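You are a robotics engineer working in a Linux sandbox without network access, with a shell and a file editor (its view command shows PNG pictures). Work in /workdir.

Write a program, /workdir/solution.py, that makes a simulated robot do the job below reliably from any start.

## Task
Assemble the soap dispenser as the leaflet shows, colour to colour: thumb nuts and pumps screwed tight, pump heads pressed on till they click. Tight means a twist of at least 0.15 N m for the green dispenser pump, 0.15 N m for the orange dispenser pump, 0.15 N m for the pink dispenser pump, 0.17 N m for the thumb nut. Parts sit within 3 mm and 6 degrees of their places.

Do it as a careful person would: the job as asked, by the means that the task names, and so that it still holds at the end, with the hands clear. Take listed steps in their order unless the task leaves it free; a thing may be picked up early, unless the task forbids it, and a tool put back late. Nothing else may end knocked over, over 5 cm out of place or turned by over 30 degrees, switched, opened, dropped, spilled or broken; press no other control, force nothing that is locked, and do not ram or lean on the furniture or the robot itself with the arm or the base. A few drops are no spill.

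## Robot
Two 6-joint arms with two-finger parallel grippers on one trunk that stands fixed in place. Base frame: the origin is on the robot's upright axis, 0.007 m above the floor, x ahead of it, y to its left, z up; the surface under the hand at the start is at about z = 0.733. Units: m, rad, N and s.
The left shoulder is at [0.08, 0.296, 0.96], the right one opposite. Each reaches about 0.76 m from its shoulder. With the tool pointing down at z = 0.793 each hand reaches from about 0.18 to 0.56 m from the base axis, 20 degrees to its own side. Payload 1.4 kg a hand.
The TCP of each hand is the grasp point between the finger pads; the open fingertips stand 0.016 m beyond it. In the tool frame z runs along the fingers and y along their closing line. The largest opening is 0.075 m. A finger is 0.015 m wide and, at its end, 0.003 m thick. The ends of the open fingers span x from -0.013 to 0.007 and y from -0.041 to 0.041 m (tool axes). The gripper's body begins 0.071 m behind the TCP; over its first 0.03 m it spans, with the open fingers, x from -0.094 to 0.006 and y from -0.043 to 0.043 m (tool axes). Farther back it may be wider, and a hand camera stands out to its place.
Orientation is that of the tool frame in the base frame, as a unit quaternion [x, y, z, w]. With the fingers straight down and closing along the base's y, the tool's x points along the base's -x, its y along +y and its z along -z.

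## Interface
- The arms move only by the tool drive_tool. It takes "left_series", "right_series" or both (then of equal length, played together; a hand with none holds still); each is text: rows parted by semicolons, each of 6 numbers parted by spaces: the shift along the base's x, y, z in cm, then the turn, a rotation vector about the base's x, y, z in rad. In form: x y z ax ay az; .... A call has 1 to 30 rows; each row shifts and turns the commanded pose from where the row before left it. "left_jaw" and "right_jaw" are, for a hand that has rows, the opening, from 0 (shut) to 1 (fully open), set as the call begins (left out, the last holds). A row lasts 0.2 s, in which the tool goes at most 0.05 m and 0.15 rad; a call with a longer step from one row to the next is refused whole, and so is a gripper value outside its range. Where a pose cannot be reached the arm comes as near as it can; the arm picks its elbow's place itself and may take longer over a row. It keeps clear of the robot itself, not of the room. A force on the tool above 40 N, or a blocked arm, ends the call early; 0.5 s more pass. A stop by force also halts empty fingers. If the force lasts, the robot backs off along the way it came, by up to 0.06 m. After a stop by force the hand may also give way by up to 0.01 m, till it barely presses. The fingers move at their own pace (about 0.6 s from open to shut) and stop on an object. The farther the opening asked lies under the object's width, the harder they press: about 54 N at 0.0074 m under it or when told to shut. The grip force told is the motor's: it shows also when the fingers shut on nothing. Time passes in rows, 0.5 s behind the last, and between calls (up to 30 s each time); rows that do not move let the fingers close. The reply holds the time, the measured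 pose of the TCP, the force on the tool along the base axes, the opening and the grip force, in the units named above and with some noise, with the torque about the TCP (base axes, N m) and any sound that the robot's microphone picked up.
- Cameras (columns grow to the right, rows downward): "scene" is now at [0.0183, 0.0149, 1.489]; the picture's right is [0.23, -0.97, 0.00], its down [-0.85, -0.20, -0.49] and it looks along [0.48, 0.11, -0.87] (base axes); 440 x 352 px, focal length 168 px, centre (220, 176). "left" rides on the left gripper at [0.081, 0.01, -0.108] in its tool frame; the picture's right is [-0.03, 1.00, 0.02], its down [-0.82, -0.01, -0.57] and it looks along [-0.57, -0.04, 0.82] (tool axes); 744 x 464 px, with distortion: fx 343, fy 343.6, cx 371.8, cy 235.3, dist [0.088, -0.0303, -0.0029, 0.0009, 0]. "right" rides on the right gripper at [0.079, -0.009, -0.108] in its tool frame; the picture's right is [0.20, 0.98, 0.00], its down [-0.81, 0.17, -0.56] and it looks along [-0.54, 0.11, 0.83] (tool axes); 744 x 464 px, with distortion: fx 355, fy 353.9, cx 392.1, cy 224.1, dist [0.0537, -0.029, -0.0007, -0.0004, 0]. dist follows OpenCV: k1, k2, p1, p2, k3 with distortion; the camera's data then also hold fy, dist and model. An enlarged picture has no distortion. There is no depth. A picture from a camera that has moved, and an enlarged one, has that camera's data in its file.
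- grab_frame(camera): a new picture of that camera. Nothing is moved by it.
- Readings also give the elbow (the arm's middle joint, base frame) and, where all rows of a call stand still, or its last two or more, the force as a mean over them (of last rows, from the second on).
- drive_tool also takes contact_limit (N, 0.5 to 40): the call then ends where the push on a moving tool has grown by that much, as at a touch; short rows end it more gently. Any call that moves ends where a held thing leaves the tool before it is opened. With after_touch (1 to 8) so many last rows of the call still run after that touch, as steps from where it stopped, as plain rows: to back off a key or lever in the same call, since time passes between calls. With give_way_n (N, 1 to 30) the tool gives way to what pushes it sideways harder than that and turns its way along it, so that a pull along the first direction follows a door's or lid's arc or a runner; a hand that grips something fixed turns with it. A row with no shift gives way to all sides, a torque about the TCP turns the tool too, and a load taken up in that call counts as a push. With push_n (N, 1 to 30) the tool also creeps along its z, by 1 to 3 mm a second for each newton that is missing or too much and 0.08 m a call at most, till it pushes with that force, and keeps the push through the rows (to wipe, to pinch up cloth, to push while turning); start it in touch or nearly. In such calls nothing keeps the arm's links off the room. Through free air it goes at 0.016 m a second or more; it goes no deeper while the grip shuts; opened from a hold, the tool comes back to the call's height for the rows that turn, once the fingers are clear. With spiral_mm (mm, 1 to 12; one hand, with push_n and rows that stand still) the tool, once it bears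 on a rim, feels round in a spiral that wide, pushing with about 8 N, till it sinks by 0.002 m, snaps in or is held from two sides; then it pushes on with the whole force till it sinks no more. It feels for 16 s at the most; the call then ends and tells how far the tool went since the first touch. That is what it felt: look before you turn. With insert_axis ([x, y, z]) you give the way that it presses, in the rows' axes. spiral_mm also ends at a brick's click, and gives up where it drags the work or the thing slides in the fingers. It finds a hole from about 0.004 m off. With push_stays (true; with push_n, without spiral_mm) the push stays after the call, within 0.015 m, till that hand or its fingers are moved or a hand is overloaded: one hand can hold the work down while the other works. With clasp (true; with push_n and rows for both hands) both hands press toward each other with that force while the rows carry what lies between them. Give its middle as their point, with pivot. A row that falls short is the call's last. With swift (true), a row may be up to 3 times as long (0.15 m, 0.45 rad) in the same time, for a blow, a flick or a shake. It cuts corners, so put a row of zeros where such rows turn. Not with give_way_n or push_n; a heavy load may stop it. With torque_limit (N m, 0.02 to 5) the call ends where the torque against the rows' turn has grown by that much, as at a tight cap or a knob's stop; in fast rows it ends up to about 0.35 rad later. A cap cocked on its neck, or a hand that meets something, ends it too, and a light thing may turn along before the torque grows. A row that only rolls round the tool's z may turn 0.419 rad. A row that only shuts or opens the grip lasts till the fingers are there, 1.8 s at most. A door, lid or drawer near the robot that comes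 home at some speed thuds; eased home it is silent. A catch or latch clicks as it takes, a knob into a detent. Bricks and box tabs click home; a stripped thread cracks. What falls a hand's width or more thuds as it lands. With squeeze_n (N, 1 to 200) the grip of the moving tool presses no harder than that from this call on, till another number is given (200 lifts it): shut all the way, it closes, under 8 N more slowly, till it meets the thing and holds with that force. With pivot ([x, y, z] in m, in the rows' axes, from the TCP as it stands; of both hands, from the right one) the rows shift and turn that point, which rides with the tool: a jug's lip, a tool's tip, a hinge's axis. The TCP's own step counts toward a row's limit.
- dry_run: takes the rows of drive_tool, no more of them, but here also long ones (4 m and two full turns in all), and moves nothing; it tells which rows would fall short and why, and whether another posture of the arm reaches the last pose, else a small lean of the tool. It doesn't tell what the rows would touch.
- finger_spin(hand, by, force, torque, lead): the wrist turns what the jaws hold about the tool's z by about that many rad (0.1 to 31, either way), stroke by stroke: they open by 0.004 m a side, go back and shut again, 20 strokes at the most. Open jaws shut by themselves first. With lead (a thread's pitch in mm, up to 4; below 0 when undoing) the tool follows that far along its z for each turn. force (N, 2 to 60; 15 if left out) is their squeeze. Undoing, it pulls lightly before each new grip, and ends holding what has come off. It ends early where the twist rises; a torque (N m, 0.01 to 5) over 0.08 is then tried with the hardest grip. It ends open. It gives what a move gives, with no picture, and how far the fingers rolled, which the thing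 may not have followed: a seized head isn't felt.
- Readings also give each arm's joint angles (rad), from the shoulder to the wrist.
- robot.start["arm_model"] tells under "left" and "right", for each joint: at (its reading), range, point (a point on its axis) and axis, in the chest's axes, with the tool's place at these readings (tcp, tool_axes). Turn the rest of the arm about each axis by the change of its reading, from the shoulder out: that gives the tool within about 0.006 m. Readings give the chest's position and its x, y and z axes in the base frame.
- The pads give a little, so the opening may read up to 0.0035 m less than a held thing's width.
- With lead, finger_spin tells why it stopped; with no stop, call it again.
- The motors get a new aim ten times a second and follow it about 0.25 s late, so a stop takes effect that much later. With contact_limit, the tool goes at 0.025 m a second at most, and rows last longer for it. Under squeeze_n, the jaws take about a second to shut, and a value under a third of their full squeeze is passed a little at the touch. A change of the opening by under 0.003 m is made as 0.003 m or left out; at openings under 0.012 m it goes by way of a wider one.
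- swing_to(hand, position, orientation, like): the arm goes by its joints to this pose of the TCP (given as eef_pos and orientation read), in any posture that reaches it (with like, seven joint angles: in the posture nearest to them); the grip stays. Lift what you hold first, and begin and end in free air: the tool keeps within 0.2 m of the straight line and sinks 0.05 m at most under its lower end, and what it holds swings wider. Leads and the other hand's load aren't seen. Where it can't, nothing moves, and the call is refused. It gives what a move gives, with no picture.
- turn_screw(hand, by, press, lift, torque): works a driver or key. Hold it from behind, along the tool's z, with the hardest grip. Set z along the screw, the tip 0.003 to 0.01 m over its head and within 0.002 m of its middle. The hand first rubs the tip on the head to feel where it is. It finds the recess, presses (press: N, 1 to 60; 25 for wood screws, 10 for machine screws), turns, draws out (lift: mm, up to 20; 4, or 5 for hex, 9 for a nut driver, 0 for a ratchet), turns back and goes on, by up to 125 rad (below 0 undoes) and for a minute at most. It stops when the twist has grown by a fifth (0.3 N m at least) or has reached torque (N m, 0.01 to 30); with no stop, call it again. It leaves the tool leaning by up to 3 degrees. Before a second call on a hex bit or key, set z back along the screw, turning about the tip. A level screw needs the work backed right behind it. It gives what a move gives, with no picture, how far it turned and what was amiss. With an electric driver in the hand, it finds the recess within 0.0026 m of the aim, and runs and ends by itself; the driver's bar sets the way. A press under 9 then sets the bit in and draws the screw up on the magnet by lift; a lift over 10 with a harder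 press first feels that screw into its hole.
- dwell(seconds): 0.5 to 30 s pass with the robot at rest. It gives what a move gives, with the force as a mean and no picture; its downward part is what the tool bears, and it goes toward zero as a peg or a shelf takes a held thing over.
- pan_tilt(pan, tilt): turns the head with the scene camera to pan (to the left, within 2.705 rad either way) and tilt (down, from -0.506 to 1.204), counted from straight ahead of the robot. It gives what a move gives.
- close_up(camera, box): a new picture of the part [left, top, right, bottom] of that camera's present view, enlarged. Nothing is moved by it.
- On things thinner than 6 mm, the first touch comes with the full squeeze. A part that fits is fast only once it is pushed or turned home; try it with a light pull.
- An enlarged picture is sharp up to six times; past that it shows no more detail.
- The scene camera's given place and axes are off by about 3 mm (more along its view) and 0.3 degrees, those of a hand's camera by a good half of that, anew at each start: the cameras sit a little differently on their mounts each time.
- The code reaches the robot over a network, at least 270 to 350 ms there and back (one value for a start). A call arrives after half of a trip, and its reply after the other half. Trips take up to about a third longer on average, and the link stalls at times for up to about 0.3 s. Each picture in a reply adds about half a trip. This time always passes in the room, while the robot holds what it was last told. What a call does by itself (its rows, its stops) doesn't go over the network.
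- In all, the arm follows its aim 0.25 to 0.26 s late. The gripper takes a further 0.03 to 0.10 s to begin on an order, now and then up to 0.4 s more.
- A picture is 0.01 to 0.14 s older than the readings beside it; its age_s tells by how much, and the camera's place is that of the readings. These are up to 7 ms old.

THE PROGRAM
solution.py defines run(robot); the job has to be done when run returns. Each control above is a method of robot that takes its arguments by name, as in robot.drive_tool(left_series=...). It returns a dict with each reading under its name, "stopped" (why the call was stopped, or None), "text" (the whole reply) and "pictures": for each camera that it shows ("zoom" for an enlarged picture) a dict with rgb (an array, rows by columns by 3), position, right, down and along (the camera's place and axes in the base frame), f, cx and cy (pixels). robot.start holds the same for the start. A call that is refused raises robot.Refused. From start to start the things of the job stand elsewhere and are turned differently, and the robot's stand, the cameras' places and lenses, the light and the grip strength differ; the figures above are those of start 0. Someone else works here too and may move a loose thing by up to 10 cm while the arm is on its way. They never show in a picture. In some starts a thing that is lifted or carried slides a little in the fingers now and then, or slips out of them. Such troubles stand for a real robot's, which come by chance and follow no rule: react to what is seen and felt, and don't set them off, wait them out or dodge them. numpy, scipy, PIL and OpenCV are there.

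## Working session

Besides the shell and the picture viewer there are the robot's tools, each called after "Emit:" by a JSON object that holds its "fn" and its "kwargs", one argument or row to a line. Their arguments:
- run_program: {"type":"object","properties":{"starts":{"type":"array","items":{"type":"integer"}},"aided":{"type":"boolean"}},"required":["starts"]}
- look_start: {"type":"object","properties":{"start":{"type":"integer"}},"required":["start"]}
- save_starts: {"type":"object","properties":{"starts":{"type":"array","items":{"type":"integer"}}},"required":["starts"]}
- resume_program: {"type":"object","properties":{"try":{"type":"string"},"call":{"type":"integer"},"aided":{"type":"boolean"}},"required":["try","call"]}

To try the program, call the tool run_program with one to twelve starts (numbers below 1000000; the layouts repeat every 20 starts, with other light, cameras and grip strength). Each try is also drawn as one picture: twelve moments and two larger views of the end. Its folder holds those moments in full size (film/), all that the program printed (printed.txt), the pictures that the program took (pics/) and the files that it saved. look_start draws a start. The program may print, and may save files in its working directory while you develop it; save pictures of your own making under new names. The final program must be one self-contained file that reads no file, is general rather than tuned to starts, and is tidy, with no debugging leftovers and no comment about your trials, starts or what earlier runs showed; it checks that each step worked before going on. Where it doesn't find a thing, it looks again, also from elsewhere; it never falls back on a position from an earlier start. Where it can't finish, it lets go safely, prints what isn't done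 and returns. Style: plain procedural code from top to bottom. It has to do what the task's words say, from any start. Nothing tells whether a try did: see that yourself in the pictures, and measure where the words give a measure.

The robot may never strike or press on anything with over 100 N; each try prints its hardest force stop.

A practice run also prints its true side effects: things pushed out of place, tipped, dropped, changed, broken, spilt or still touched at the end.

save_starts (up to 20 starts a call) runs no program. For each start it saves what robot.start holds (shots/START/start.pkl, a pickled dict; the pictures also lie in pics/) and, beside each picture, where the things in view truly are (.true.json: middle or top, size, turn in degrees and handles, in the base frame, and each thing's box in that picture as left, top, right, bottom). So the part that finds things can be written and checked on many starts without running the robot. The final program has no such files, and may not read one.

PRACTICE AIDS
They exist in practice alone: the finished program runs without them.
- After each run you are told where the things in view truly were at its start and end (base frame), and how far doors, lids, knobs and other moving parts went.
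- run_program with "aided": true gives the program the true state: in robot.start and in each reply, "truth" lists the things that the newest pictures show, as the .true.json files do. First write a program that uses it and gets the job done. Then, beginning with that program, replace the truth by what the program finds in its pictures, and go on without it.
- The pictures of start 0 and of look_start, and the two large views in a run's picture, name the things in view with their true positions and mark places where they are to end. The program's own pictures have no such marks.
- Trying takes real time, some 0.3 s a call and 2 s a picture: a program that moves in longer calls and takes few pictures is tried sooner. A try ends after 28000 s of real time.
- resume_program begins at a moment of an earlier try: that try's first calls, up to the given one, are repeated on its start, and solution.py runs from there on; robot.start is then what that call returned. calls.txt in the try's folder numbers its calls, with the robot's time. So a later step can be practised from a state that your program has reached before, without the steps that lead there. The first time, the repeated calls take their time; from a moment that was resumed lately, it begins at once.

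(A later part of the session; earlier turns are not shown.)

```bash
cd /workdir; cat src/a_kin.py src/b_model.py
```

```text
import itertools

import cv2
import numpy as np
from scipy.spatial.transform import Rotation

HANDS = ("left", "right")
UP = np.array([0.0, 0.0, 1.0])


def require(condition, trouble):
    if not condition:
        raise RuntimeError(trouble)


# ---------------------------------------------------------------- geometry

def unit(v):
    v = np.asarray(v, float)
    return v / (np.linalg.norm(v, axis=-1, keepdims=True) + 1e-12)


def rot(v):
    return cv2.Rodrigues(np.asarray(v, float))[0]


def rotvec(R):
    return Rotation.from_matrix(R).as_rotvec()


def pose(p=(0, 0, 0), R=None):
    T = np.eye(4)
    T[:3, 3] = p
    if R is not None:
        T[:3, :3] = R
    return T


def inv(T):
    return pose(-T[:3, :3].T @ T[:3, 3], T[:3, :3].T)


def apply(T, p):
    return np.asarray(p, float) @ T[:3, :3].T + T[:3, 3]


def spin(angle):
    return pose(R=rot(UP * angle))


def shifted(T, d):
    T = np.array(T)
    T[..., :3, 3] += d
    return T


def nudged(T, d):
    """T shifted by d[:3] and turned about its own origin by d[3:], both in the outer axes."""
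    return pose(T[:3, 3] + d[:3], rot(d[3:6]) @ T[:3, :3])


def gap(A, B):
    """The nudge that takes pose A to pose B."""
    return np.r_[B[:3, 3] - A[:3, 3], rotvec(B[:3, :3] @ A[:3, :3].T)]


def wrap(a):
    return (a + np.pi) % (2 * np.pi) - np.pi


def tool_axes(heading, lean):
    """Fingers closing level, leaning from straight down toward the heading."""
    return rot(UP * heading) @ rot([0, np.pi - lean, 0])


# ---------------------------------------------------------------- kinematics

JOINT_AXIS = (2, 1, 1, 1, 2, 0)
LINKS = np.array([[0.02, 0, 0], [0, 0, 0.264], [0.245, 0, 0.06], [0.074, 0, 0], [0, 0, 0], [0.1663, 0, -0.044]])
FLANGE = np.array([[0.0, 0, 1], [0, 1, 0], [-1, 0, 0]])
JOINT_LOW = np.array([-2.5, -1.536, -1.536, -1.536, -1.536, -2.059])
JOINT_HIGH = np.array([2.5, 2.059, 1.483, 1.536, 1.536, 2.059])
JOINT_ZERO = np.array([0, 0, np.pi / 2, 0, np.pi / 2, 0])
JOINT_SIGN = {"left": np.array([-1, 1, 1, 1, 1, -1]), "right": np.array([1, 1, 1, 1, -1, 1])}
ARM_BASE = {"left": np.array([0.06, 0.3, 0.96]), "right": np.array([0.06, -0.3, 0.96])}


def chain(hand, q):
    """Joint places, joint axes and tool pose for joint angles of any batch shape."""
    q = np.asarray(q, float)
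    batch = q.shape[:-1]
    R = np.broadcast_to(np.eye(3), batch + (3, 3))
    p = np.broadcast_to(ARM_BASE[hand], batch + (3,))
    places, axes = [], []
    for j, k in enumerate(JOINT_AXIS):
        places.append(p)
        axes.append(R[..., k])
        a, b = (k + 1) % 3, (k + 2) % 3
        M = np.zeros(batch + (3, 3))
        M[..., k, k] = 1
        M[..., a, a] = M[..., b, b] = np.cos(q[..., j])
        M[..., b, a] = np.sin(q[..., j])
        M[..., a, b] = -M[..., b, a]
        R = R @ M
        p = p + R @ LINKS[j]
    T = np.zeros(batch + (4, 4))
    T[..., :3, :3], T[..., :3, 3], T[..., 3, 3] = R @ FLANGE, p, 1
    return np.stack(places, -2), np.stack(axes, -2), T


def fk(hand, q):
    return chain(hand, q)[2]


def jacobian(hand, q):
    places, axes, T = chain(hand, q)
    return np.r_[np.cross(axes, T[:3, 3] - places).T, axes.T]


def ik(hand, T):
    """Joint angles for tool poses, and how far (rad) they stay from limits and from a stretched arm."""
    R = T[..., :3, :3] @ FLANGE.T
    w = T[..., :3, 3] - R @ LINKS[5] - ARM_BASE[hand]
    q1 = np.arctan2(w[..., 1], w[..., 0])
    c, s = np.cos(q1)[..., None], np.sin(q1)[..., None]
    ahead, side = c * R[..., 0, :] + s * R[..., 1, :], c * R[..., 1, :] - s * R[..., 0, :]
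    q5 = np.arcsin(np.clip(side[..., 0], -1, 1))
    q6 = np.arctan2(-side[..., 2], side[..., 1])
    pitch = np.arctan2(-R[..., 2, 0], ahead[..., 0])
    r = np.hypot(w[..., 0], w[..., 1]) - LINKS[0, 0] - LINKS[3, 0] * np.cos(pitch)
    h = w[..., 2] + LINKS[3, 0] * np.sin(pitch)
    upper, fore = LINKS[1, 2], np.linalg.norm(LINKS[2])
    cos_bend = (r * r + h * h - upper ** 2 - fore ** 2) / (2 * upper * fore)
    bend = np.arccos(np.clip(cos_bend, -1, 1))
    q2 = np.arctan2(r, h) - np.arctan2(fore * np.sin(bend), upper + fore * np.cos(bend))
    q3 = bend - np.arctan2(LINKS[2, 0], LINKS[2, 2])
    q = np.stack([q1, q2, q3, wrap(pitch - q2 - q3), q5, q6], -1)
    room = np.minimum(q - JOINT_LOW, JOINT_HIGH - q).min(-1)
    return q, np.minimum(room, np.where(cos_bend < 1, bend, 1 - cos_bend) - 0.25)


# ---------------------------------------------------------------- the kit

ANY, WOOD, BROWN, DESK, BLACK, STEEL, CHROME, WHITE, GREEN, ORANGE, PINK = range(11)
COLOURS = {GREEN: "green", ORANGE: "orange", PINK: "pink"}
PAINT = np.array([[80, 70, 50], [112, 72, 32], [75, 42, 18], [50, 70, 55], [22, 19, 16], [105, 92, 72],
                  [95, 82, 65], [175, 158, 135], [38, 95, 45], [160, 66, 20], [160, 80, 80]], float)
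BOX, ROD, HOLE, DOME = range(4)
POCKET_PITCH, POST_X, FLOOR_Z, SHOULDER_Z, STUD_Z, RACK_X, RACK_Z, DESK_Z = 66, 120, 3.5, 83.8, 101.5, 220, 53.8, -12.5
BAR_TOP, PUMP_Z, HEAD_Z = 91.7, 92.7, 115
RACK_HOLES = (-135, -55, 25)
CONTENTS = {"bottle": COLOURS, "bar": [BLACK], "pump": COLOURS, "head": COLOURS, "nut": [CHROME, CHROME]}
# Heights (mm) over its seat at which a part meets the rim of its counterpart, and at which it comes to rest on it.
DROPS = {"bottle": (20, 0), "bar": (18, 0), "nut": (10, 5.8), "pump": (10.5, 7.1), "head": (12.3, 9.8)}

# The world frame stands on the board under the holder's middle: x along the holder, y to the leaflet.
WORLD = {"size": 1.0, "parts": [], "screens": []}
WORK_AREA = np.array([[-0.43, -0.24], [0.38, 0.19]])


def box(paint, x, y, z, rounding=0.0):
    ends = np.array([x, y, z], float)
    return [BOX, paint, *ends.mean(1), *np.abs(ends[:, 1] - ends[:, 0]) / 2, rounding]


def rod(paint, x, y, z, radius, rounding=0.0, kind=ROD):
    return [kind, paint, x, y, (z[0] + z[1]) / 2, radius, radius, (z[1] - z[0]) / 2, rounding]


def span(middle, half):
    return middle - half, middle + half


def kit(millimetres):
    """Metres at this kit's size for millimetres of the drawing."""
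    return np.asarray(millimetres, float) * WORLD["size"] / 1000


def solids(rows):
    rows = np.array(rows, float)
    return np.c_[rows[:, :2], kit(rows[:, 2:])]


def part_shape(kind, paint):
    """A part's solids; z runs up from its seat and its front faces -y."""
    if kind == "bottle":
        return solids([box(paint, span(0, 23), span(0, 19), (0, 79.8), 4.1), rod(paint, 0, 0, (79.8, 99.7), 10.05, 0.7),
                       box(WHITE, span(0, 17.1), (-19.3, -19), (27.7, 61.4)),
                       box(WHITE, span(0, 17.1), (19, 19.3), (27.7, 61.4)), rod(paint, 0, 0, (5, 99.7), 6.8, kind=HOLE)])
    if kind == "bar":
        return solids([box(BLACK, span(0, 135), span(0, 17), (0, 7.9))]
                      + [rod(BLACK, i * POCKET_PITCH, 0, (0, 7.9), 11.6, kind=HOLE) for i in (-1, 0, 1)]
                      + [rod(BLACK, x, 0, (0, 7.9), 4, kind=HOLE) for x in (-POST_X, POST_X)])
    if kind == "nut":
        return solids([rod(CHROME, 0, 0, (0, 13.4), 11.9, 1.0), rod(BLACK, 0, 0, (0, 11), 3.6, kind=HOLE),
                       rod(CHROME, 0, 0, (13.4, 14.7), 9, kind=DOME), rod(CHROME, 0, 0, (14.7, 16), 6, kind=DOME)])
    if kind == "pump":
        return solids([rod(paint, 0, 0, (0, 15.1), 15, 0.7), rod(WHITE, 0, 0, (-43.7, 0), 2.6),
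                       rod(WHITE, 0, 0, (15.1, 22.3), 6.5), rod(WHITE, 0, 0, (22.3, 33.8), 4, 0.5)])
    return solids([rod(paint, 0, 0, (0, 18.8), 11), rod(paint, 0, 0, (20.6, 21), 9),
                   box(paint, span(0, 4), (-28, -6), (12.9, 19.7), 1.8), rod(paint, 0, 0, (0, 12), 5.2, kind=HOLE)])


def new_part(kind, paint):
    shape = part_shape(kind, paint)
    solid = shape[shape[:, 0] != HOLE]
    outline = np.concatenate([contour(solid, np.full(3, side), 0.002)[0] for side in (1.0, -1.0)])
    return {"kind": kind, "paint": paint, "name": (COLOURS.get(paint, "") + " " + kind).strip(), "shape": shape,
            "outline": outline, "middle": shape[0, 2:5], "radius": np.linalg.norm(outline - shape[0, 2:5], axis=1).max(),
            "T": None, "last": None, "sure": False, "landmark": False, "fitted": False, "done": False, "ruled_out": []}


def middle_of(part):
    return apply(part["T"], part["middle"])


def resting_poses(part):
    """The ways in which a part can lie on a level top with its middle over the origin, the upright one first."""
    side, flipped = rot([np.pi / 2, 0, 0]), rot([np.pi, 0, 0])
    attitudes = {"bottle": [np.eye(3), side, side @ rot(UP * np.pi / 2)], "bar": [np.eye(3), side],
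                 "nut": [np.eye(3), side, flipped], "pump": [side],
                 "head": [np.eye(3), side @ rot(UP * 1.3), side @ rot(UP * -1.3), flipped]}[part["kind"]]
    return [pose(-np.r_[(R @ part["middle"])[:2], (part["outline"] @ R[2]).min()], R) for R in attitudes]


def board_shape(order):
    """The desk, the board and all that is fixed to it; order gives the pockets' colours from the left."""
    rows = [box(WOOD, span(0, 288.8), (-203.9, 93.9), (DESK_Z, 0)), box(DESK, (-560, 420), (-232, 220), (-30, DESK_Z)),
            box(STEEL, span(0, 134.6), span(0, 28), (0, FLOOR_Z)), box(BROWN, (200, 240), (-169.7, 60), (45.8, RACK_Z)),
            box(BROWN, (200, 240), (-169.7, -162.1), (0, 45.8)), box(BROWN, (200, 240), (52.4, 60), (0, 45.8))]
    for s in (-1, 1):
        rows += [rod(CHROME, s * POST_X, 0, (FLOOR_Z, SHOULDER_Z), 6), rod(CHROME, s * POST_X, 0, (SHOULDER_Z, STUD_Z), 2.8),
                 box(BROWN, span(0, 99.7), (s * 28, s * 40.4), (0, FLOOR_Z)),
                 box(BROWN, (s * 134.6, s * 147.3), span(0, 19.9), (0, FLOOR_Z)),
                 box(BROWN, span(s * 97, 2.6), (-116.6, -73.1), (0, 11.7))]
        rows += [rod(STEEL, s * x, y, (FLOOR_Z, 3.8), 2.9) for x, y in ((72, 34.5), (72, -34.5), (141.7, 0))]
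    for i, colour in zip((-1, 0, 1), order):
        x = i * POCKET_PITCH
        rows += [box(colour, span(x, 19), span(0, 15), (FLOOR_Z, 3.7)), box(colour, span(x, 21.1), (-22.9, -22.6), (7.3, 20)),
                 rod(BROWN, 60 * i - 60, -159.8, (0, 6.9), 3.1)]
        for s in (-1, 1):
            rows += [box(BLACK, span(x, 26.6), (s * 22.6, s * 20), (FLOOR_Z, 23.4)),
                     box(BLACK, (x + s * 26.6, x + s * 24), span(0, 22.6), (FLOOR_Z, 23.4))]
    return solids(rows)


def bodies():
    return [WORLD["board"]] + [p for p in WORLD["parts"] if p["T"] is not None]


def index_of(part):
    return next(i for i, b in enumerate(bodies()) if b is part)


def parts_of(kind):
    return [p for p in WORLD["parts"] if p["kind"] == kind]


def rack_seats():
    return [pose(kit([RACK_X, y, RACK_Z])) for y in RACK_HOLES]


def seats_of(part):
    """The free places in which a part may end."""
    if part["paint"] in COLOURS:
        across = [(WORLD["order"].index(part["paint"]) - 1) * POCKET_PITCH]
    else:
        across = [-POST_X, POST_X] if part["kind"] == "nut" else [0]
    height = {"bottle": FLOOR_Z, "bar": SHOULDER_Z, "nut": BAR_TOP, "pump": PUMP_Z, "head": HEAD_Z}[part["kind"]]
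    taken = [p["T"][0, 3] for p in parts_of(part["kind"]) if p["fitted"] and p is not part]
    return [pose(kit([x, 0, height])) for x in across if all(abs(kit(x) - t) > 0.02 for t in taken)]
```

```bash
cd /workdir; cat src/c_vis.py
```

```text
# ---------------------------------------------------------------- seeing

OPPONENT = np.array([[0.58, 0.58, 0.58], [1.4, -1.4, 0], [0.6, 0.6, -1.2]])


def project(view, X):
    d = (X - view["T"][:3, 3]) @ view["T"][:3, :3]
    return d[..., :2] / np.maximum(d[..., 2:], 1e-3) * view["f"] + view["c"], d[..., 2]


def rays(view, uv):
    """Directions through pixels, scaled so that their multiples are depths."""
    d = (np.asarray(uv, float) - view["c"]) / view["f"]
    return np.concatenate([d, np.ones(d.shape[:-1] + (1,))], -1) @ view["T"][:3, :3].T


def crossings(shape, origin, d):
    """Where each ray enters and leaves each solid, and the axis of the face that it enters by."""
    d = np.where(np.abs(d) < 1e-7, 1e-7, d).astype(np.float32)
    o, half = (origin - shape[:, 2:5]).astype(np.float32), shape[:, 5:8].astype(np.float32)
    middle = [-o[:, k] / d[:, k, None] for k in range(3)]
    reach = [half[:, k] / np.abs(d[:, k, None]) for k in range(3)]
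    curved = shape[:, 0] != BOX
    flat = (d[:, :2] ** 2).sum(1)[:, None]
    aside = d[:, :1] * o[curved, 1] - d[:, 1:2] * o[curved, 0]
    inside = half[curved, 0] ** 2 - aside ** 2 / flat
    for k in (0, 1):
        middle[k][:, curved] = -(d[:, :2] @ o[curved, :2].T) / flat
        reach[k][:, curved] = np.where(inside > 0, np.sqrt(np.abs(inside) / flat), -1)
    near = [m - r for m, r in zip(middle, reach)]
    enter = np.maximum(np.maximum(near[0], near[1]), near[2])
    leave = np.minimum(np.minimum(middle[0] + reach[0], middle[1] + reach[1]), middle[2] + reach[2])
    return enter, leave, np.where(enter == near[2], 2, enter == near[1])


def cast(bodies, view, uv):
    """Depth, body index, paint and face of what each pixel should show."""
    directions, n = rays(view, uv), len(uv)
    depth, owner = np.full(n, 9.0), np.full(n, -1)
    paint, face = np.zeros(n, int), np.zeros(n, int)
    for i, body in enumerate(bodies):
        shape = body["shape"]
        origin, d = apply(inv(body["T"]), view["T"][:3, 3]), directions @ body["T"][:3, :3]
        radius = np.linalg.norm(np.abs(shape[:, 2:5]) + shape[:, 5:8], axis=1).max()
        near = np.flatnonzero(origin @ origin - (d @ origin) ** 2 / (d * d).sum(1) < radius ** 2)
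        if not len(near):
            continue
        enter, leave, side = crossings(shape, origin, d[near])
        for h in np.flatnonzero(shape[:, 0] == HOLE):
            bored = (enter > enter[:, h, None] - 1e-5) & (enter < leave[:, h, None]) & (shape[:, 0] != HOLE)
            enter, side = np.where(bored, leave[:, h, None] + 1e-5, enter), np.where(bored, 3, side)
        enter = np.where((enter < leave) & (enter > 0.01) & (shape[:, 0] != HOLE), enter, 9)
        first, rows = enter.argmin(1), np.arange(len(near))
        won = enter[rows, first] < depth[near]
        at = near[won]
        depth[at], owner[at] = enter[rows, first][won], i
        paint[at], face[at] = shape[first[won], 1], side[rows, first][won]
    return depth, owner, paint, face


def contour(shape, eye, step):
    """Points along a shape's edges seen from the eye: sharp place, rounded place, tangent and kind of solid."""
    sharp, tangent, first, second, rounding, kinds = [], [], [], [], [], []

    def add(points, along, a, b, r):
        sharp.append(points)
        kinds.extend([kind] * len(points))
        for pile, value in ((tangent, along), (first, a), (second, b), (rounding, r)):
            pile.append(np.broadcast_to(value, points.shape))

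    def ticks(half):
        n = int(np.clip(2 * half / step, 1, 20 + 300 * half))
        return ((np.arange(n) + 0.5) / n * 2 - 1)[:, None] * half

    E = np.eye(3)
    for kind, paint, *numbers in shape:
        middle, half, r = np.array(numbers[:3]), np.array(numbers[3:6]), numbers[6]
        if paint == DESK:
            continue
        thin = half < 0.0003
        toward = np.sign(eye - middle)
        if kind == BOX:
            for k in np.flatnonzero(~thin):
                a, b = (k + 1) % 3, (k + 2) % 3
                line = middle + ticks(half[k] - r) * E[k]
                for sa, sb in ((1, 1), (1, -1), (-1, 1)):
                    if not (sa < 0 and thin[a] or sb < 0 and thin[b]):
                        na, nb = E[a] * sa * toward[a], E[b] * sb * toward[b]
                        add(line + (na + nb) * half, E[k], na, nb, r)
            continue
        angle = np.linspace(0, 2 * np.pi, int(np.clip(2 * np.pi * half[0] / step, 10, 90)), endpoint=False)
        out = np.stack([np.cos(angle), np.sin(angle), 0 * angle], 1)
        for s in (1,) if kind == DOME else (toward[2],) if thin[2] else (1, -1):
            add(middle + (out + s * UP) * half, out[:, [1, 0, 2]] * [-1, 1, 0], out, s * UP, r)
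        away = np.hypot(*(eye - middle)[:2])
        if kind == ROD and away > half[0] and not thin[2]:
            for s in (1, -1):
                a = np.arctan2(eye[1] - middle[1], eye[0] - middle[0]) + s * np.arccos(half[0] / away)
                out = np.array([np.cos(a), np.sin(a), 0])
                add(middle + out * half + ticks(half[2] - r) * UP, UP, out, out, 0.0)
    sharp, tangent, first, second, rounding = map(np.concatenate, (sharp, tangent, first, second, rounding))
    fa, fb = (((eye - sharp) * n).sum(1, keepdims=True) for n in (first, second))
    out = unit(np.where(fa * fb < 0, first * np.abs(fb) + second * np.abs(fa), first + second))
    return sharp, sharp + rounding * (out - first - second), tangent, np.array(kinds)


def in_sight(view, uv, margin=3):
    h, w = view["rgb"].shape[:2]
    ok = (uv[:, 0] > margin) & (uv[:, 0] < w - 1 - margin) & (uv[:, 1] > margin) & (uv[:, 1] < h - 1 - margin)
    at = np.clip(uv, 0, [w - 1, h - 1]).astype(int)
    return ok & (view["hidden"][at[:, 1], at[:, 0]] == 0)


def expected_edges(view, bodies, wanted, spacing=5):
    """Visible edge points of the wanted bodies, with the paints to either side of them."""
    piles = []
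    for i in wanted:
        T = bodies[i]["T"]
        eye = apply(inv(T), view["T"][:3, 3])
        sharp, local, tangent, kind = contour(bodies[i]["shape"], eye, spacing * np.linalg.norm(eye) / view["f"])
        piles.append((apply(T, sharp), tangent @ T[:3, :3].T, local, np.full(len(local), i), kind))
    sharp, tangent, local, owner, kind = (np.concatenate(p) for p in zip(*piles))
    uv, depth = project(view, sharp)
    keep = in_sight(view, uv) & (depth > 0.03)
    sharp, tangent, local, owner, kind, uv, depth = (a[keep] for a in (sharp, tangent, local, owner, kind, uv, depth))
    normal = unit(project(view, sharp + 1e-4 * tangent)[0] - uv)[:, ::-1] * [-1, 1]
    sides = np.r_[uv - 1.2 * normal, uv + 1.2 * normal, uv]
    seen, who, paint, face = (a.reshape(3, -1) for a in cast(bodies + WORLD["screens"], view, sides))
    differs = (paint[0] != paint[1]) | (face[0] != face[1]) | (np.abs(seen[0] - seen[1]) > 0.008)
    keep = np.where(kind == DOME, who[0] != who[1], differs) & (seen[2] > depth - 0.0008)
    return {"local": local[keep], "owner": owner[keep], "normal": normal[keep], "paints": paint[:2, keep].T}


def placed(edges, bodies):
    T = np.array([b["T"] for b in bodies])[edges["owner"]]
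    return np.einsum("nij,nj->ni", T[:, :3, :3], edges["local"]) + T[:, :3, 3]


def profiles(view, edges, uv, reach):
    """How much the picture looks like each expected edge, at whole pixels along its normal."""
    n = edges["normal"]
    line = (uv[:, None] + np.arange(-reach - 1, reach + 2)[:, None] * n[:, None]).astype(np.float32)
    along = (n[:, None, ::-1] * [-1.5, 1.5]).astype(np.float32)
    strip = sum(cv2.remap(view["soft"], line + s * along, None, cv2.INTER_LINEAR, borderMode=cv2.BORDER_REPLICATE)
                for s in (-1, 0, 1)) / 3
    step = strip[:, 2:] - strip[:, :-2]
    seen = step / (cv2.blur(strip, (7, 1))[:, 1:-1] + 10) @ OPPONENT.T
    a, b = edges["paints"].T
    wanted = unit(np.log((PAINT[b] + 10) / (PAINT[a] + 10)) @ OPPONENT.T)
    strength = np.linalg.norm(seen, axis=2)
    agree = np.clip((seen * wanted[:, None]).sum(2) / (strength + 1e-6) + 0.15, 0, 1) ** 2
    unsure = (a == b) | np.isin(a, (ANY, CHROME)) | np.isin(b, (ANY, CHROME))
    score = np.where(unsure[:, None], 0.6, agree) * strength ** 2 / (strength ** 2 + 0.2 ** 2)
    return score.astype(np.float32), np.linalg.norm(step, axis=2)


def candidates(score, slope, count=3):
    """Sub-pixel offsets and scores of the best few steps in each profile."""
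    a, b, c = slope[:, :-2], slope[:, 1:-1], slope[:, 2:]
    worth = np.where((b >= a) & (b > c), score[:, 1:-1] * np.sqrt(b / (b.max(1, keepdims=True) + 1e-6)), 0)
    offset = np.arange(b.shape[1]) - (b.shape[1] - 1) / 2 + np.clip((a - c) / np.minimum(2 * (a - 2 * b + c), -1e-6), -1, 1)
    best = np.argsort(-worth, axis=1)[:, :count]
    return np.take_along_axis(offset, best, 1), np.take_along_axis(worth, best, 1)


def spread(shift, turn):
    """Square root of the covariance of a nudge, from its deviations in m and in degrees."""
    return np.diag(np.r_[np.broadcast_to(shift, 3), np.radians(np.broadcast_to(turn, 3))])


def edge_rates(view, edges, X, pivot):
    """Pixels that each edge moves along its normal for a nudge of its body about the pivot."""
    uv, depth = project(view, X)
    n = edges["normal"]
    g = np.c_[n * view["f"], -(n * (uv - view["c"])).sum(1)] / depth[:, None] @ view["T"][:3, :3].T
    return np.c_[g, np.cross(X - pivot, g)]


def search(score, rates, start, width):
    """The most likely step, in deviations, by repeated sampling of the edge profiles."""
    rng = np.random.default_rng(0)
    pick = rng.permutation(len(score))[:450]
    score, rates = score[pick], rates[pick].astype(np.float32)
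    reach = (score.shape[1] - 1) // 2
    rows = np.arange(len(score)) * score.shape[1]
    mean, cover = np.zeros(len(start)), np.eye(len(start)) * width ** 2
    for _ in range(9):
        blur = np.clip(0.22 * np.sqrt(np.median(((rates @ cover) * rates).sum(1))), 0.8, 6)
        table = cv2.GaussianBlur(cv2.dilate(score, np.ones((1, 2 * int(blur) + 1))), (0, 1), blur)
        table[:, [0, -1]] = table.mean()
        steps = rng.multivariate_normal(mean, cover, 700).astype(np.float32)
        at = np.clip(steps @ rates.T + reach + 0.5, 0, 2 * reach).astype(int)
        merit = table.ravel()[rows + at].mean(1) - 0.002 * ((steps + start) ** 2).sum(1)
        best = steps[np.argsort(-merit)[:25]]
        mean, cover = best[:10].mean(0), 0.9 * np.cov(best.T) + 0.1 * cover
    return mean


def align(views, bodies, wanted, moving, pivot, root, coarse=1.0):
    """Nudge the moving things (bodies or a view) until the wanted bodies' edges lie on the pictured ones.

    Returns the mean edge score, the share of edges found and the remaining covariance of the nudge."""
    begun = [m["T"] for m in moving]
    sign = -1 if "rgb" in moving[0] else 1
    state = np.zeros(root.shape[1])
    result = {"score": 0.0, "found": 0.0, "count": 0, "cover": root @ root.T, "far": 0.0}
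    for width in [w * coarse for w in (1.3, 0.4) if coarse] + [0, 0]:
        sets = []
        for view in views:
            edges = expected_edges(view, bodies, wanted, 9 if width and len(wanted) > 1 else 4)
            if len(edges["owner"]) >= 6:
                X = placed(edges, bodies)
                sets.append((view, edges, project(view, X)[0], sign * edge_rates(view, edges, X, pivot) @ root))
        if not sets:
            return result
        rates = np.concatenate([s[3] for s in sets])
        reach = int(np.clip(2.5 * width * np.median(np.linalg.norm(rates, axis=1)), 6, 70))
        score, slope = (np.concatenate(p) for p in zip(*(profiles(*s[:3], reach) for s in sets)))
        if width:
            step = search(score, rates, state, width)
        else:
            offsets, worth = candidates(score, slope)
            step, rows = np.zeros(len(state)), np.arange(len(score))
            for scale in (3, 2.2, 1.6, 1.2, 1, 1):
                likely = worth / (1 + ((offsets - (rates @ step)[:, None]) / scale) ** 2) ** 2
                best = likely.argmax(1)
                weight = likely[rows, best] / (0.5 + len(rows) / 150)
                H = rates.T @ (rates * weight[:, None]) + np.eye(len(state))
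                step = np.linalg.solve(H, rates.T @ (weight * offsets[rows, best]) - state)
            result = {"score": likely.max(1).mean(), "found": (likely.max(1) > 0.08).mean(), "count": len(rows),
                      "cover": root @ np.linalg.inv(H) @ root.T, "far": np.linalg.norm(state + step)}
        state = state + step
        move = nudged(pose(pivot), root @ state) @ pose(-pivot)
        for m, T in zip(moving, begun):
            m["T"] = move @ T
    return result


def softened(rgb):
    return cv2.GaussianBlur(rgb.astype(np.float32), (0, 0), 0.8)


def view_of(picture):
    axes = np.stack([picture["right"], picture["down"], picture["along"]], 1)
    rgb = np.asarray(picture["rgb"])
    return {"rgb": rgb, "soft": softened(rgb), "f": picture["f"],
            "c": np.array([picture["cx"], picture["cy"]]) - 0.5, "hidden": np.zeros(rgb.shape[:2], np.uint8),
            "T": pose(picture["position"], Rotation.from_matrix(axes).as_matrix())}
```

```bash
cd /workdir; cat src/d_arm.py
```

```text
# ---------------------------------------------------------------- where the hands truly are

# Per arm: joint offsets, sag per N m, the mount's nudge, the camera's nudge, passing joint errors. Last: the scale.
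ERRORS = {"left": slice(0, 30), "right": slice(30, 60)}
PASSING = np.radians([0.06, 0.05, 0.05, 0.06, 0.06, 0.06])
ARM_DOUBT = np.r_[np.radians([0.8, 0.8, 1, 3, 2.5, 3]), np.radians([0.001, 0.03, 0.05, 0.12, 0.25, 0.001]),
                  0.013, 0.01, 0.007, np.radians([0.45, 0.45, 0.5]), [0.0018] * 3, np.radians([0.2] * 3), PASSING]
ARM_GUESS = np.r_[np.zeros(6), np.radians([0, 0.035, 0.02, 0.33, 0.45, 0]), 0, 0, 0, 0, -0.011, 0, np.zeros(12)]
PLAY = np.radians([0.13, 0.03, 0.0, 0.02, 0.10, 0.03])
FRICTION = np.array([0.007, 0.013, 0.011, 0.011, 0.009, 0.006])
STIFFNESS = np.array([80.0, 80, 80, 10, 10, 10])
FULL_OPENING = 0.075
CALIBRATION = {}
ARM = {"left": {}, "right": {}}


def weight_torques(hand, q):
    places, axes, T = chain(hand, q)
    middles = [places[..., 1:3, :].mean(-2), places[..., 2:4, :].mean(-2), places[..., 3:5, :].mean(-2), places[..., 4, :],
               T[..., :3, 3] + T[..., :3, :3] @ [-0.04, 0, -0.09]]
    torques = np.zeros(np.shape(q))
    for link, (mass, middle) in enumerate(zip((1.3, 1.0, 0.45, 0.4, 0.75), middles), 2):
        lever = middle[..., None, :] - places[..., :link, :]
        torques[..., :link] += (np.cross(lever, -9.81 * mass * UP) * axes[..., :link, :]).sum(-1)
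    return torques


def joint_errors(hand, q, x):
    e = x[ERRORS[hand]]
    return e[:6] + e[6:12] * weight_torques(hand, q) + e[24:]


def mounting(hand, x):
    return WORLD["base"] @ nudged(pose(ARM_BASE[hand]), x[ERRORS[hand]][12:18]) @ pose(-ARM_BASE[hand])


def rescaled(T, factor):
    """Poses moved away from the head camera, whose pictures leave the kit's distance open."""
    T = np.array(T)
    T[..., :3, 3] = WORLD["eye"][:3, 3] + (T[..., :3, 3] - WORLD["eye"][:3, 3]) * factor
    return T


def true_tool(hand, q, x=None):
    x = CALIBRATION["x"] if x is None else x
    return rescaled(mounting(hand, x) @ fk(hand, q + joint_errors(hand, q, x)), 1 + x[-1])


def solve(hand, T):
    """Motor angles that truly bring the tool to world poses, and their room to the limits."""
    x = CALIBRATION["x"]
    q, room = ik(hand, inv(mounting(hand, x)) @ rescaled(T, 1 / (1 + x[-1])))
    q = q - joint_errors(hand, q, x)
    return q, np.minimum(room + 0.02, np.minimum(q - JOINT_LOW, JOINT_HIGH - q).min(-1))


def joints(hand):
    return ARM[hand]["q"] + ARM[hand]["play"]


def tool(hand):
    return true_tool(hand, joints(hand))


def true_camera(hand, x):
    mount = nudged(ARM[hand]["mount"], x[ERRORS[hand]][18:24])
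    return true_tool(hand, joints(hand), x) @ pose(mount[:3, 3] * (1 + x[-1]), mount[:3, :3])


def take_readings(reply):
    for hand, arm in ARM.items():
        q = (np.delete(reply[hand + "_joint angles"], 2) - JOINT_ZERO) * JOINT_SIGN[hand]
        T = pose(reply[hand + "_eef_pos"], Rotation.from_quat(reply[hand + "_orientation"]).as_matrix())
        weights = np.array([6, 6, 6, 1, 1, 1])
        A = np.r_[jacobian(hand, q) * weights[:, None], np.eye(6)]
        q = q + np.linalg.lstsq(A, np.r_[gap(fk(hand, q), T) * weights, np.zeros(6)], rcond=None)[0]
        moved = q - arm.get("q", q)
        arm.update(q=q, moved=moved, play=np.clip(arm["play"] - moved, -PLAY, PLAY), travel=arm["travel"] + np.abs(moved),
                   opening=reply[hand + "_opening"], wrench=np.r_[reply[hand + "_ft_force"], reply[hand + "_moment"]])
        carry(hand)


def carry(hand):
    part = ARM[hand]["held"]
    if part is not None:
        part["T"] = tool(hand) @ part["in_hand"]


def wake(robot):
    CALIBRATION.update(x=np.r_[ARM_GUESS, ARM_GUESS, 0.0], cover=np.diag(np.r_[ARM_DOUBT, ARM_DOUBT, 0.015] ** 2))
    for arm in ARM.values():
        arm.clear()
        arm.update(play=np.zeros(6), travel=np.zeros(6), held=None, bias=np.zeros(6), trips=0)
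    take_readings(robot.start)
    for hand, arm in ARM.items():
        arm.update(aim=arm["q"], jaw=FULL_OPENING, frame=robot.start["pictures"][hand]["rgb"].shape[1::-1],
                   lens=view_of(robot.start["pictures"][hand]))
        arm["mount"] = inv(fk(hand, arm["q"])) @ arm["lens"]["T"]


def hide_own_hand(view, hand):
    half, T = ARM[hand]["opening"] / 2 - 0.0015, tool(hand)
    finger = np.array([[8, 0, 18], [-6, 0, 18], [8, 6, 18], [-6, 6, 18], [8, 0, -70], [-70, 0, -42], [-96, 0, -70],
                       [8, 33, -45], [8, 33, -70], [-96, 33, -45]]) / 1000 + [0, half, 0]
    palm = np.array([[x, y, z] for x in (8, -96) for y in (-60, 60) for z in (-57, -85)]) / 1000
    for corners in (finger, finger * [1, -1, 1], palm):
        hull = cv2.convexHull(np.clip(project(view, apply(T, corners))[0], -2e4, 2e4).astype(np.int32))
        cv2.fillConvexPoly(view["hidden"], hull, 1)


def hide_arms(view, hands):
    for hand in hands:
        points, radii = arm_balls(hand, joints(hand)[None], ARM[hand]["opening"])
        upper_arm = np.linspace(apply(WORLD["base"], ARM_BASE[hand]), points[0, -1], 6)
        for uv, depth, radius in zip(*project(view, np.r_[points[0], upper_arm]), np.r_[radii, [0.05] * 6]):
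            if depth > 0.1:
                cv2.circle(view["hidden"], uv.astype(int).tolist(), int(view["f"] * (radius + 0.005) / depth), 1, -1)


def zoom_box(frame, middle, zoom):
    half = np.array(frame) / zoom / 2
    middle = np.clip(middle, half, frame - half)
    return [float(v) for v in np.r_[middle - half, middle + half]]


def hand_picture(robot, hand, at=None, zoom=1.0):
    arm, T = ARM[hand], true_camera(hand, CALIBRATION["x"])
    middle = np.zeros(2) if at is None else project(dict(arm["lens"], T=T), at)[0]
    reply = robot.close_up(camera=hand, box=zoom_box(arm["frame"], middle, zoom))
    view = view_of(reply["pictures"]["zoom"])
    view["T"] = T
    hide_own_hand(view, hand)
    hide_arms(view, [other_hand(hand)])
    return view


def locate_hand(robot, hand, doubtful=None):
    """Take a picture, find the hand camera's true pose from it and improve the arm's calibration."""
    arm, x, cover = ARM[hand], CALIBRATION["x"], CALIBRATION["cover"]
    passing = np.arange(len(x))[ERRORS[hand]][24:]
    kept = np.ones(len(x))
    kept[passing] = np.exp(-arm["travel"] / 0.15 - 0.15)
    x, cover = x * kept, cover * np.outer(kept, kept)
    cover[passing, passing] += (1 - kept[passing] ** 2) * PASSING ** 2
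    CALIBRATION.update(x=x, cover=cover)
    arm["travel"] = np.zeros(6)
    carry(hand)
    view = hand_picture(robot, hand)
    expected = view["T"]
    J = np.zeros((6, len(x)))
    for i in np.r_[ERRORS[hand], len(x) - 1]:
        J[:, i] = gap(expected, true_camera(hand, x + 1e-5 * np.eye(len(x))[i])) / 1e-5
    prior = 1.5 * J @ cover @ J.T + spread(0.001, 0.25) ** 2
    steady = [i for i, b in enumerate(bodies()) if b is not doubtful and b is not arm["held"] and b["landmark"]]
    fit = align([view], bodies(), steady, [view], expected[:3, 3], np.linalg.cholesky(prior))
    view["located"] = fit["count"] > 60 and fit["found"] > 0.42 and fit["far"] < 6
    trace("locate", hand, fit, gap(expected, view["T"]))
    if view["located"]:
        known = np.linalg.inv(fit["cover"])
        gained = known - np.linalg.inv(prior)
        blunt = np.linalg.inv(np.eye(6) + gained @ spread(0.00012, 0.03) ** 2)
        cover = np.linalg.inv(np.linalg.inv(cover) + J.T @ blunt @ gained @ J)
        CALIBRATION.update(x=x + cover @ J.T @ blunt @ known @ gap(expected, view["T"]), cover=(cover + cover.T) / 2)
    view["T"] = true_camera(hand, CALIBRATION["x"])
    carry(hand)
    return view


# ---------------------------------------------------------------- keeping clear

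def finger_balls():
    balls = []
    for z in (14.5, 10, 4, -3, -12, -22, -35, -52):
        radius = min(2.5 + 0.27 * (16 - z) + 0.0022 * (16 - z) ** 2, 28) / 2
        back = np.interp(-z, (-16, 0, 20, 37, 50), (-4, -19, -35, -55, -95)) + radius
        balls += [[x, radius, z, radius] for x in np.linspace(back, 6.5 - radius, 4)]
    return np.array(balls) / 1000


TRUNK = np.array([box(ANY, (-0.2, 0.164), (-0.5, 0.5), (0.805, 0.85)), rod(ANY, 0, 0, (0, 1.6), 0.06)]
                 + [rod(ANY, *ARM_BASE[h][:2], (0.84, 1.1), 0.058) for h in HANDS])
FINGER_BALLS = finger_balls()
PALM_BALLS = np.array([[x, y, -73, 15] for x in (-81, -57, -32, -8) for y in (-30, 0, 30)] + [[-82, 0, -95, 18]]
                      + [[-44, 0, z, 32] for z in (-100, -125, -150, -172)]) / 1000


def hand_balls(hand, opening):
    """Balls (x, y, z, radius) that fill the hand and its camera, in the tool frame."""
    mount = ARM[hand]["mount"]
    case = mount[:3, 3] - 0.02 * mount[:3, 2]
    stalk = np.c_[np.linspace([-0.01, 0, case[2]], case, 8), [0.007] * 7 + [0.019]]
    finger = FINGER_BALLS + [0, opening / 2, 0, 0]
    return np.r_[finger, finger * [1, -1, 1, 1], PALM_BALLS, stalk]


def part_balls(part):
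    """Balls that fill a part, in its own frame."""
    balls = []
    for kind, _, *numbers in part["shape"]:
        middle, half = np.array(numbers[:3]), np.array(numbers[3:6])
        radius = min(half.min(), 0.012)
        if kind != HOLE and radius > 0.001:
            counts = np.ceil(half / max(radius, 0.007) - 0.01).astype(int)
            grid = np.meshgrid(*[np.linspace(radius - h, h - radius, n) for h, n in zip(half, counts)])
            balls += [[*(middle + p), radius] for p in np.stack(grid, -1).reshape(-1, 3)]
    return np.array(balls)


def arm_balls(hand, q, opening, load=None):
    """World places (batch, ball, 3) and radii of the balls that fill an arm and its load."""
    own = hand_balls(hand, opening)
    if load is not None:
        extra = part_balls(load)
        own = np.r_[own, np.c_[apply(load["in_hand"], extra[:, :3]), extra[:, 3]]]
    x = CALIBRATION["x"]
    places, axes, T = chain(hand, q + joint_errors(hand, q, x))
    limbs = [places[:, 4] + 0.055 * axes[:, 4], places[:, 3:5].mean(1) + 0.03 * axes[:, 4]]
    limbs += [places[:, 3] + (places[:, 2] - places[:, 3]) * t for t in np.linspace(0, 1, 6)]
    points = np.concatenate([own[:, :3] @ T[:, :3, :3].transpose(0, 2, 1) + T[:, None, :3, 3], np.stack(limbs, 1)], 1)
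    eye = WORLD["eye"][:3, 3]
    return eye + (apply(mounting(hand, x), points) - eye) * (1 + x[-1]), np.r_[own[:, 3], 0.042, 0.042, [0.05] * 6]


def furniture():
    """Coarse solids of the board's fittings, the desk, the walls, the leaflet and the robot's own deck."""
    rows = [box(ANY, span(0, 289), (-204, 94), (-40, 0)), box(ANY, span(0, 148), span(0, 41), (0, FLOOR_Z)),
            box(ANY, span(0, 93), span(0, 23), (0, 23.5)), box(ANY, (200, 240), (-170, 60), (0, RACK_Z))]
    rows += [rod(ANY, x, -160, (0, 7), 3.1) for x in (-120, -60, 0)]
    for s in (-1, 1):
        rows += [rod(ANY, s * POST_X, 0, (0, SHOULDER_Z), 6), rod(ANY, s * POST_X, 0, (0, STUD_Z), 3),
                 box(ANY, span(s * 97, 2.6), (-117, -73), (0, 12))]
    room = np.array([box(ANY, (-0.7, 0.7), (-0.24, 0.7), (-0.3, kit(DESK_Z))), box(ANY, (-1.2, -0.6), (0.03, 1), (-1, 2)),
                     box(ANY, (-0.7, -0.39), (0.01, 1), (-1, 0.04)), box(ANY, (0.58, 1), (-0.3, 1), (-1, 2)),
                     box(ANY, (0.42, 1), (0.02, 1), (-1, 2))])
    return [{"T": np.eye(4), "shape": solids(rows)}, {"T": np.eye(4), "shape": room}] + WORLD["screens"]


def distances(things, points, radii, enough=0.03):
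    """The least gap between each set of balls and the things, counted up to enough."""
    flat = points.reshape(-1, 3).T.astype(np.float32, order="C")
    radii = np.broadcast_to(radii, points.shape[:-1]).ravel().astype(np.float32)
    least = np.full(len(radii), enough, np.float32)
    low, high = (flat - radii).min(1, initial=9) - enough, (flat + radii).max(1, initial=-9) + enough
    for thing in things:
        shape, T = thing["shape"].astype(np.float32), thing["T"].astype(np.float32)
        middle, half = apply(T, shape[:, 2:5]), shape[:, 5:8] @ np.abs(T[:3, :3]).T
        close = ((middle + half > low) & (middle - half < high)).all(1)
        for i in np.flatnonzero(close & (shape[:, 0] != HOLE) & (shape[:, 5:7].min(1) > 0.001)):
            near = np.flatnonzero(flat[2] - radii < middle[i, 2] + half[i, 2] + enough)
            x, y, z = np.abs(T[:3, :3].T @ (flat[:, near] - middle[i, :, None].astype(np.float32)))
            hx, hy, hz = shape[i, 5:8]
            a, b = (x - hx, y - hy) if shape[i, 0] == BOX else (np.hypot(x, y) - hx, -1)
            outside = np.sqrt(np.maximum(a, 0) ** 2 + np.maximum(b, 0) ** 2 + np.maximum(z - hz, 0) ** 2)
            inside = np.minimum(np.maximum(np.maximum(a, b), z - hz), 0)
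            least[near] = np.minimum(least[near], outside + inside - radii[near])
    return least.reshape(points.shape[:-1]).min(-1)


def obstacles(*ignored):
    """All that the arms keep clear of; a missing part counts where it was last seen."""
    parts = [p for p in WORLD["parts"] if not any(p is other for other in ignored)]
    return furniture() + [p for p in parts if p["T"] is not None] + [
        dict(p, T=p["last"]) for p in parts if p["T"] is None and p["last"] is not None and p["last"][2, 3] < 0.02]


def other_hand(hand):
    return HANDS[hand == "left"]


def trunk_room(hand, q):
    """The gap to the trunk as the robot's own guard reckons it, from the motors' angles."""
    balls, T = hand_balls(hand, FULL_OPENING), fk(hand, q)
    balls = balls[(balls[:, 3] > 0.012) | (balls[:, 2] > 0.012)]
    points = balls[:, :3] @ T[:, :3, :3].transpose(0, 2, 1) + T[:, None, :3, 3]
    return distances([{"T": np.eye(4), "shape": TRUNK}], points, balls[:, 3] + 0.008)


def clearance(hand, q, things):
    """Free room round the arm and its load at each set of joint angles, the other arm included."""
    arm, other = ARM[hand], other_hand(hand)
    points, radii = arm_balls(hand, q, max(arm["opening"], arm["jaw"]), arm["held"])
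    theirs, their_radii = arm_balls(other, joints(other)[None], ARM[other]["opening"])
    between = np.linalg.norm(points[:, ::-3, None] - theirs[0, ::-3], axis=-1) - radii[::-3, None] - their_radii[::-3]
    return np.min([distances(things, points, radii), between.min((1, 2)) - 0.02, trunk_room(hand, q)], 0)


LEVERS = np.array([0.55, 0.55, 0.4, 0.25, 0.2, 0.15])


def find_route(hand, goal):
    """Joint waypoints to the goal that keep clear of everything, or None."""
    start, things = joints(hand), obstacles(ARM[hand]["held"])
    ends = clearance(hand, np.array([start, goal]), things) - 0.002

    def length(a, b):
        return np.linalg.norm((a - b) * LEVERS, axis=-1)

    def free(a, b):
        q = np.linspace(a, b, int(length(a, b) / 0.012) + 2)
        wanted = np.minimum(np.minimum(ends[0] + 0.12 * length(q, start), ends[1] + 0.12 * length(q, goal)), 0.02)
        return (clearance(hand, q, things) >= wanted).all()

    def raised(q):
        T = true_tool(hand, q)
        inward = unit((apply(WORLD["base"], ARM_BASE[hand]) - T[:3, 3]) * [1, 1, 0])
        found, room = solve(hand, np.array([shifted(T, UP * up + inward * back) for up in (0.04, 0.08, 0.13, 0.19)
                                            for back in (0, 0.04, 0.09)]))
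        return [p for p in found[room > 0.03] if free(q, p)]

    if free(start, goal):
        return [goal]
    outs, ins = [start] + raised(start), [goal] + raised(goal)
    pairs = sorted(((a, b) for a in outs for b in ins), key=lambda p: length(start, p[0]) + length(*p) + length(p[1], goal))
    for a, b in pairs[:25] + pairs[25::4]:
        if free(a, b):
            return [a, b, goal]
    rng = np.random.default_rng(1)
    for attempt in range(150):
        a, b = outs[rng.integers(len(outs))], ins[rng.integers(len(ins))]
        via = a + (b - a) * rng.uniform(size=6)
        via[1:4] += (np.array([0.1, 0.0, 1.1]) - via[1:4]) * rng.uniform(0.2, 1) + rng.normal(size=3) * attempt / 500
        via = np.clip(via, JOINT_LOW + 0.05, JOINT_HIGH - 0.05)
        if free(a, via) and free(via, b):
            return [a, via, b, goal]
    return None


# ---------------------------------------------------------------- moving

def restate_aims(robot):
    """A stop resets both hands' commanded poses, from which all rows count; set them anew."""
    for hand, arm in ARM.items():
        T = fk(hand, arm["aim"])
        try:
            take_readings(robot.swing_to(hand=hand, position=T[:3, 3].tolist(),
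                                         orientation=Rotation.from_matrix(T[:3, :3]).as_quat().tolist(),
                                         like=np.insert(arm["aim"] * JOINT_SIGN[hand] + JOINT_ZERO, 2, 0).tolist()))
        except robot.Refused as refusal:
            trace("refused", hand, refusal)
            arm["aim"] = arm["q"]


def drive(robot, hand, aims, jaw=None, **options):
    """Send the motors through these joint aims, a row or more for each.

    False if the arm's reach or a torque limit ended the move; any other stop is an error."""
    arm, rows = ARM[hand], []
    for aim in aims:
        aim = np.clip(aim, np.maximum(JOINT_LOW, [-9, -9, -1.2, -9, -9, -9]) + 0.005, JOINT_HIGH - 0.005)
        count = 1
        while True:
            poses = fk(hand, np.linspace(arm["aim"], aim, count + 1))
            steps = np.array([gap(a, b) for a, b in zip(poses, poses[1:])])
            excess = max(np.linalg.norm(steps[:, :3], axis=1).max() / 0.035, np.linalg.norm(steps[:, 3:], axis=1).max() / 0.145,
                         np.abs(aim - arm["aim"]).max() / count / 0.2) / (2.5 if options.get("swift") else 1)
            if excess <= 1:
                break
            count = max(count + 1, int(count * excess))
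        rows += ["%.4f %.4f %.4f %.6f %.6f %.6f" % (*(s[:3] * 100), *s[3:]) for s in steps]
        arm["aim"] = aim
    if jaw is not None:
        arm["jaw"] = float(np.clip(jaw, 0, FULL_OPENING))
        options[hand + "_jaw"] = arm["jaw"] / FULL_OPENING
    for first in range(0, len(rows), 30):
        reply = robot.drive_tool(**{hand + "_series": ";".join(rows[first:first + 30])}, **options)
        take_readings(reply)
        arm["said"] = reply["text"]
        trace("drive", hand, reply)
        if reply["stopped"] or "out of reach" in reply["text"]:
            arm["aim"], stop = arm["q"], str(reply["stopped"])
            if "left the tool" in stop and arm["held"] is not None:
                arm["held"].update(T=None, last=arm["held"]["T"])
                arm["held"] = None
            restate_aims(robot)
            require(not reply["stopped"] or "torque" in stop and "torque_limit" in options, stop)
            return False
    return True


def led(hand, path):
    """Aims that take the joints along a path in spite of their friction and play."""
    aims, last = [], joints(hand)
    ahead = np.clip(ARM[hand]["aim"] - last - ARM[hand]["bias"], -0.5 * FRICTION, 0.5 * FRICTION)
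    for q in path:
        moves = np.abs(q - last) * LEVERS > 0.0003
        ahead, last = np.where(moves, np.sign(q - last) * FRICTION, ahead), np.where(moves, q, last)
        aims.append(last + ahead + ARM[hand]["bias"])
    return aims


def settle(robot, hand, T, tolerance=0.0007, points=None, upright=0.4):
    """Ease the tool to a pose close by; the miss is judged at world points that ride with it."""
    arm = ARM[hand]
    points = T[None, :3, 3] if points is None else np.atleast_2d(points)
    way = np.zeros(6)

    def misses(q):
        now = true_tool(hand, q)
        off = (apply(now @ inv(T), points) - points) * [1, 1, upright]
        return np.r_[off.ravel() / np.sqrt(len(points)), 0.03 * gap(T, now)[3:]]

    for attempt in range(8):
        miss = misses(joints(hand))
        if np.linalg.norm(miss) < tolerance * (1 + attempt / 8):
            break
        rates = np.array([misses(joints(hand) + 1e-4 * e) - miss for e in np.eye(6)]).T / 1e-4
        options = []
        for chosen in itertools.product((0, 1), repeat=6):
            A = rates * chosen
            step = np.linalg.solve(A.T @ A + 0.02 ** 2 * np.eye(6), -A.T @ miss)
            options.append((np.linalg.norm(miss + A @ step) + 0.0003 * LEVERS @ chosen, step))
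        step = min(options[1:], key=lambda option: option[0])[1]
        ahead = arm["aim"] - joints(hand) - arm["bias"]
        fresh = np.maximum(np.minimum(ahead * np.sign(step), 1.3 * FRICTION), 0.8 * FRICTION) * np.sign(step)
        ahead = np.where(step * way > 0, ahead, np.where(step != 0, fresh, np.clip(ahead, -0.5 * FRICTION, 0.5 * FRICTION)))
        way = np.sign(step)
        drive(robot, hand, [joints(hand) + arm["bias"] + ahead + step])
    trace("settle", hand, attempt, np.linalg.norm(misses(joints(hand))))
    return np.linalg.norm(misses(joints(hand)))


def straight(A, B, step):
    d = gap(A, B)
    count = int(max(np.linalg.norm(d[:3]) / step, np.linalg.norm(d[3:]) / 0.1)) + 1
    return np.array([nudged(A, d * (i + 1) / count) for i in range(count)])


def slide(robot, hand, T, step=0.008, jaw=None):
    """Move the tool in a straight line, or as far along it as the arm reaches."""
    path, room = solve(hand, straight(tool(hand), T, step))
    path = path[np.minimum.accumulate(room) > -0.1]
    return len(path) > 0 and drive(robot, hand, led(hand, path), jaw)


def travel(robot, hand, goal):
    """Take the arm to these joint angles through free air."""
    arm, route = ARM[hand], find_route(hand, goal)
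    if route is None:
        return False
    for q in route:
        if np.abs(q - joints(hand)).max() > 0.004:
            ease = min(0.5, 0.008 / np.linalg.norm((q - joints(hand)) * LEVERS))
            path = [joints(hand) + (q - joints(hand)) * t for t in (ease, 1 - ease, 1)]
            if not drive(robot, hand, led(hand, path)):
                return False
            arm["trips"] += 1
            arm["bias"] += np.clip(q - joints(hand), -0.02, 0.02) * (np.abs(arm["moved"]) > 0.02) / min(arm["trips"] + 2, 10)
    return True


def set_jaw(robot, hand, opening, **options):
    drive(robot, hand, [ARM[hand]["aim"]], opening, **options)


def strain(hand, q, force=(0, 0, 0), torque=(0, 0, 0)):
    """How far the aims have to lie beyond the joints for the tool to exert this world force and torque."""
    R = WORLD["base"][:3, :3]
    return jacobian(hand, q).T @ np.r_[R.T @ force, R.T @ torque] / STIFFNESS


def rest_posture(hand):
    """The folded posture in which an arm is least in the head camera's and the other arm's way."""
    side, eye = 1 if hand == "left" else -1, WORLD["eye"][:3, 3]
    q = np.array([[side * turn, back, fold, 1.3, 0, 0] for turn in np.arange(0, 0.85, 0.05) for back in (-0.5, -0.4, -0.3)
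                  for fold in (0.1, 0.25, 0.4)])
    points, radii = arm_balls(hand, q, FULL_OPENING)
    room = np.minimum(distances(furniture(), points, radii, 0.045), (points[..., 2] - radii).min(1) - 0.09)
    shadow = eye + (points - eye) * eye[2] / (eye[2] - points[..., 2:])
    covered = np.array([points, shadow])[..., :2]
    intrusion = (np.minimum(covered - WORK_AREA[0], WORK_AREA[1] - covered).min(3) + radii).max((0, 2))
    return q[np.argmin(np.maximum(intrusion, 0) - 6 * room + 0.02 * np.abs(q[:, :2]).sum(1))]


def park(robot, hand):
    goal = ARM[hand]["rest"]
    return np.abs(goal - joints(hand)).max() < 0.15 or travel(robot, hand, goal)


def calibrate(robot, hand):
    """Look at the holder from several postures till the arm's errors are known."""
    rng = np.random.default_rng(2)
    n = 1500
    q = rng.uniform([-1.2, -0.3, -0.7, 0.2, -0.8, -1.8], [1.2, 1.0, 0.8, 1.45, 0.8, 1.8], (n, 6))
    camera = true_tool(hand, q) @ ARM[hand]["mount"]
    sight = np.einsum("nji,nj->ni", camera[:, :3, :3], [0, -0.04, 0] - camera[:, :3, 3])
    q = q[(np.abs(sight[:, 0]) < 0.5 * sight[:, 2]) & (np.abs(sight[:, 1] / sight[:, 2] + 0.2) < 0.25) & (sight[:, 2] < 0.45)]
    q = q[distances(obstacles(), *arm_balls(hand, q, FULL_OPENING), 0.06) > 0.055]
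    q = q[(true_tool(hand, q)[:, 2, 3] > 0.16) & (clearance(hand, q, []) > 0.025)]
    visited = [joints(hand)]
    located = 0
    while located < 5 and len(visited) < 10 and len(q):
        visited.append(q[np.linalg.norm(q[:, None] - np.array(visited), axis=2).min(1).argmax()])
        if travel(robot, hand, visited[-1]):
            located += locate_hand(robot, hand)["located"]
    return located >= 3
```

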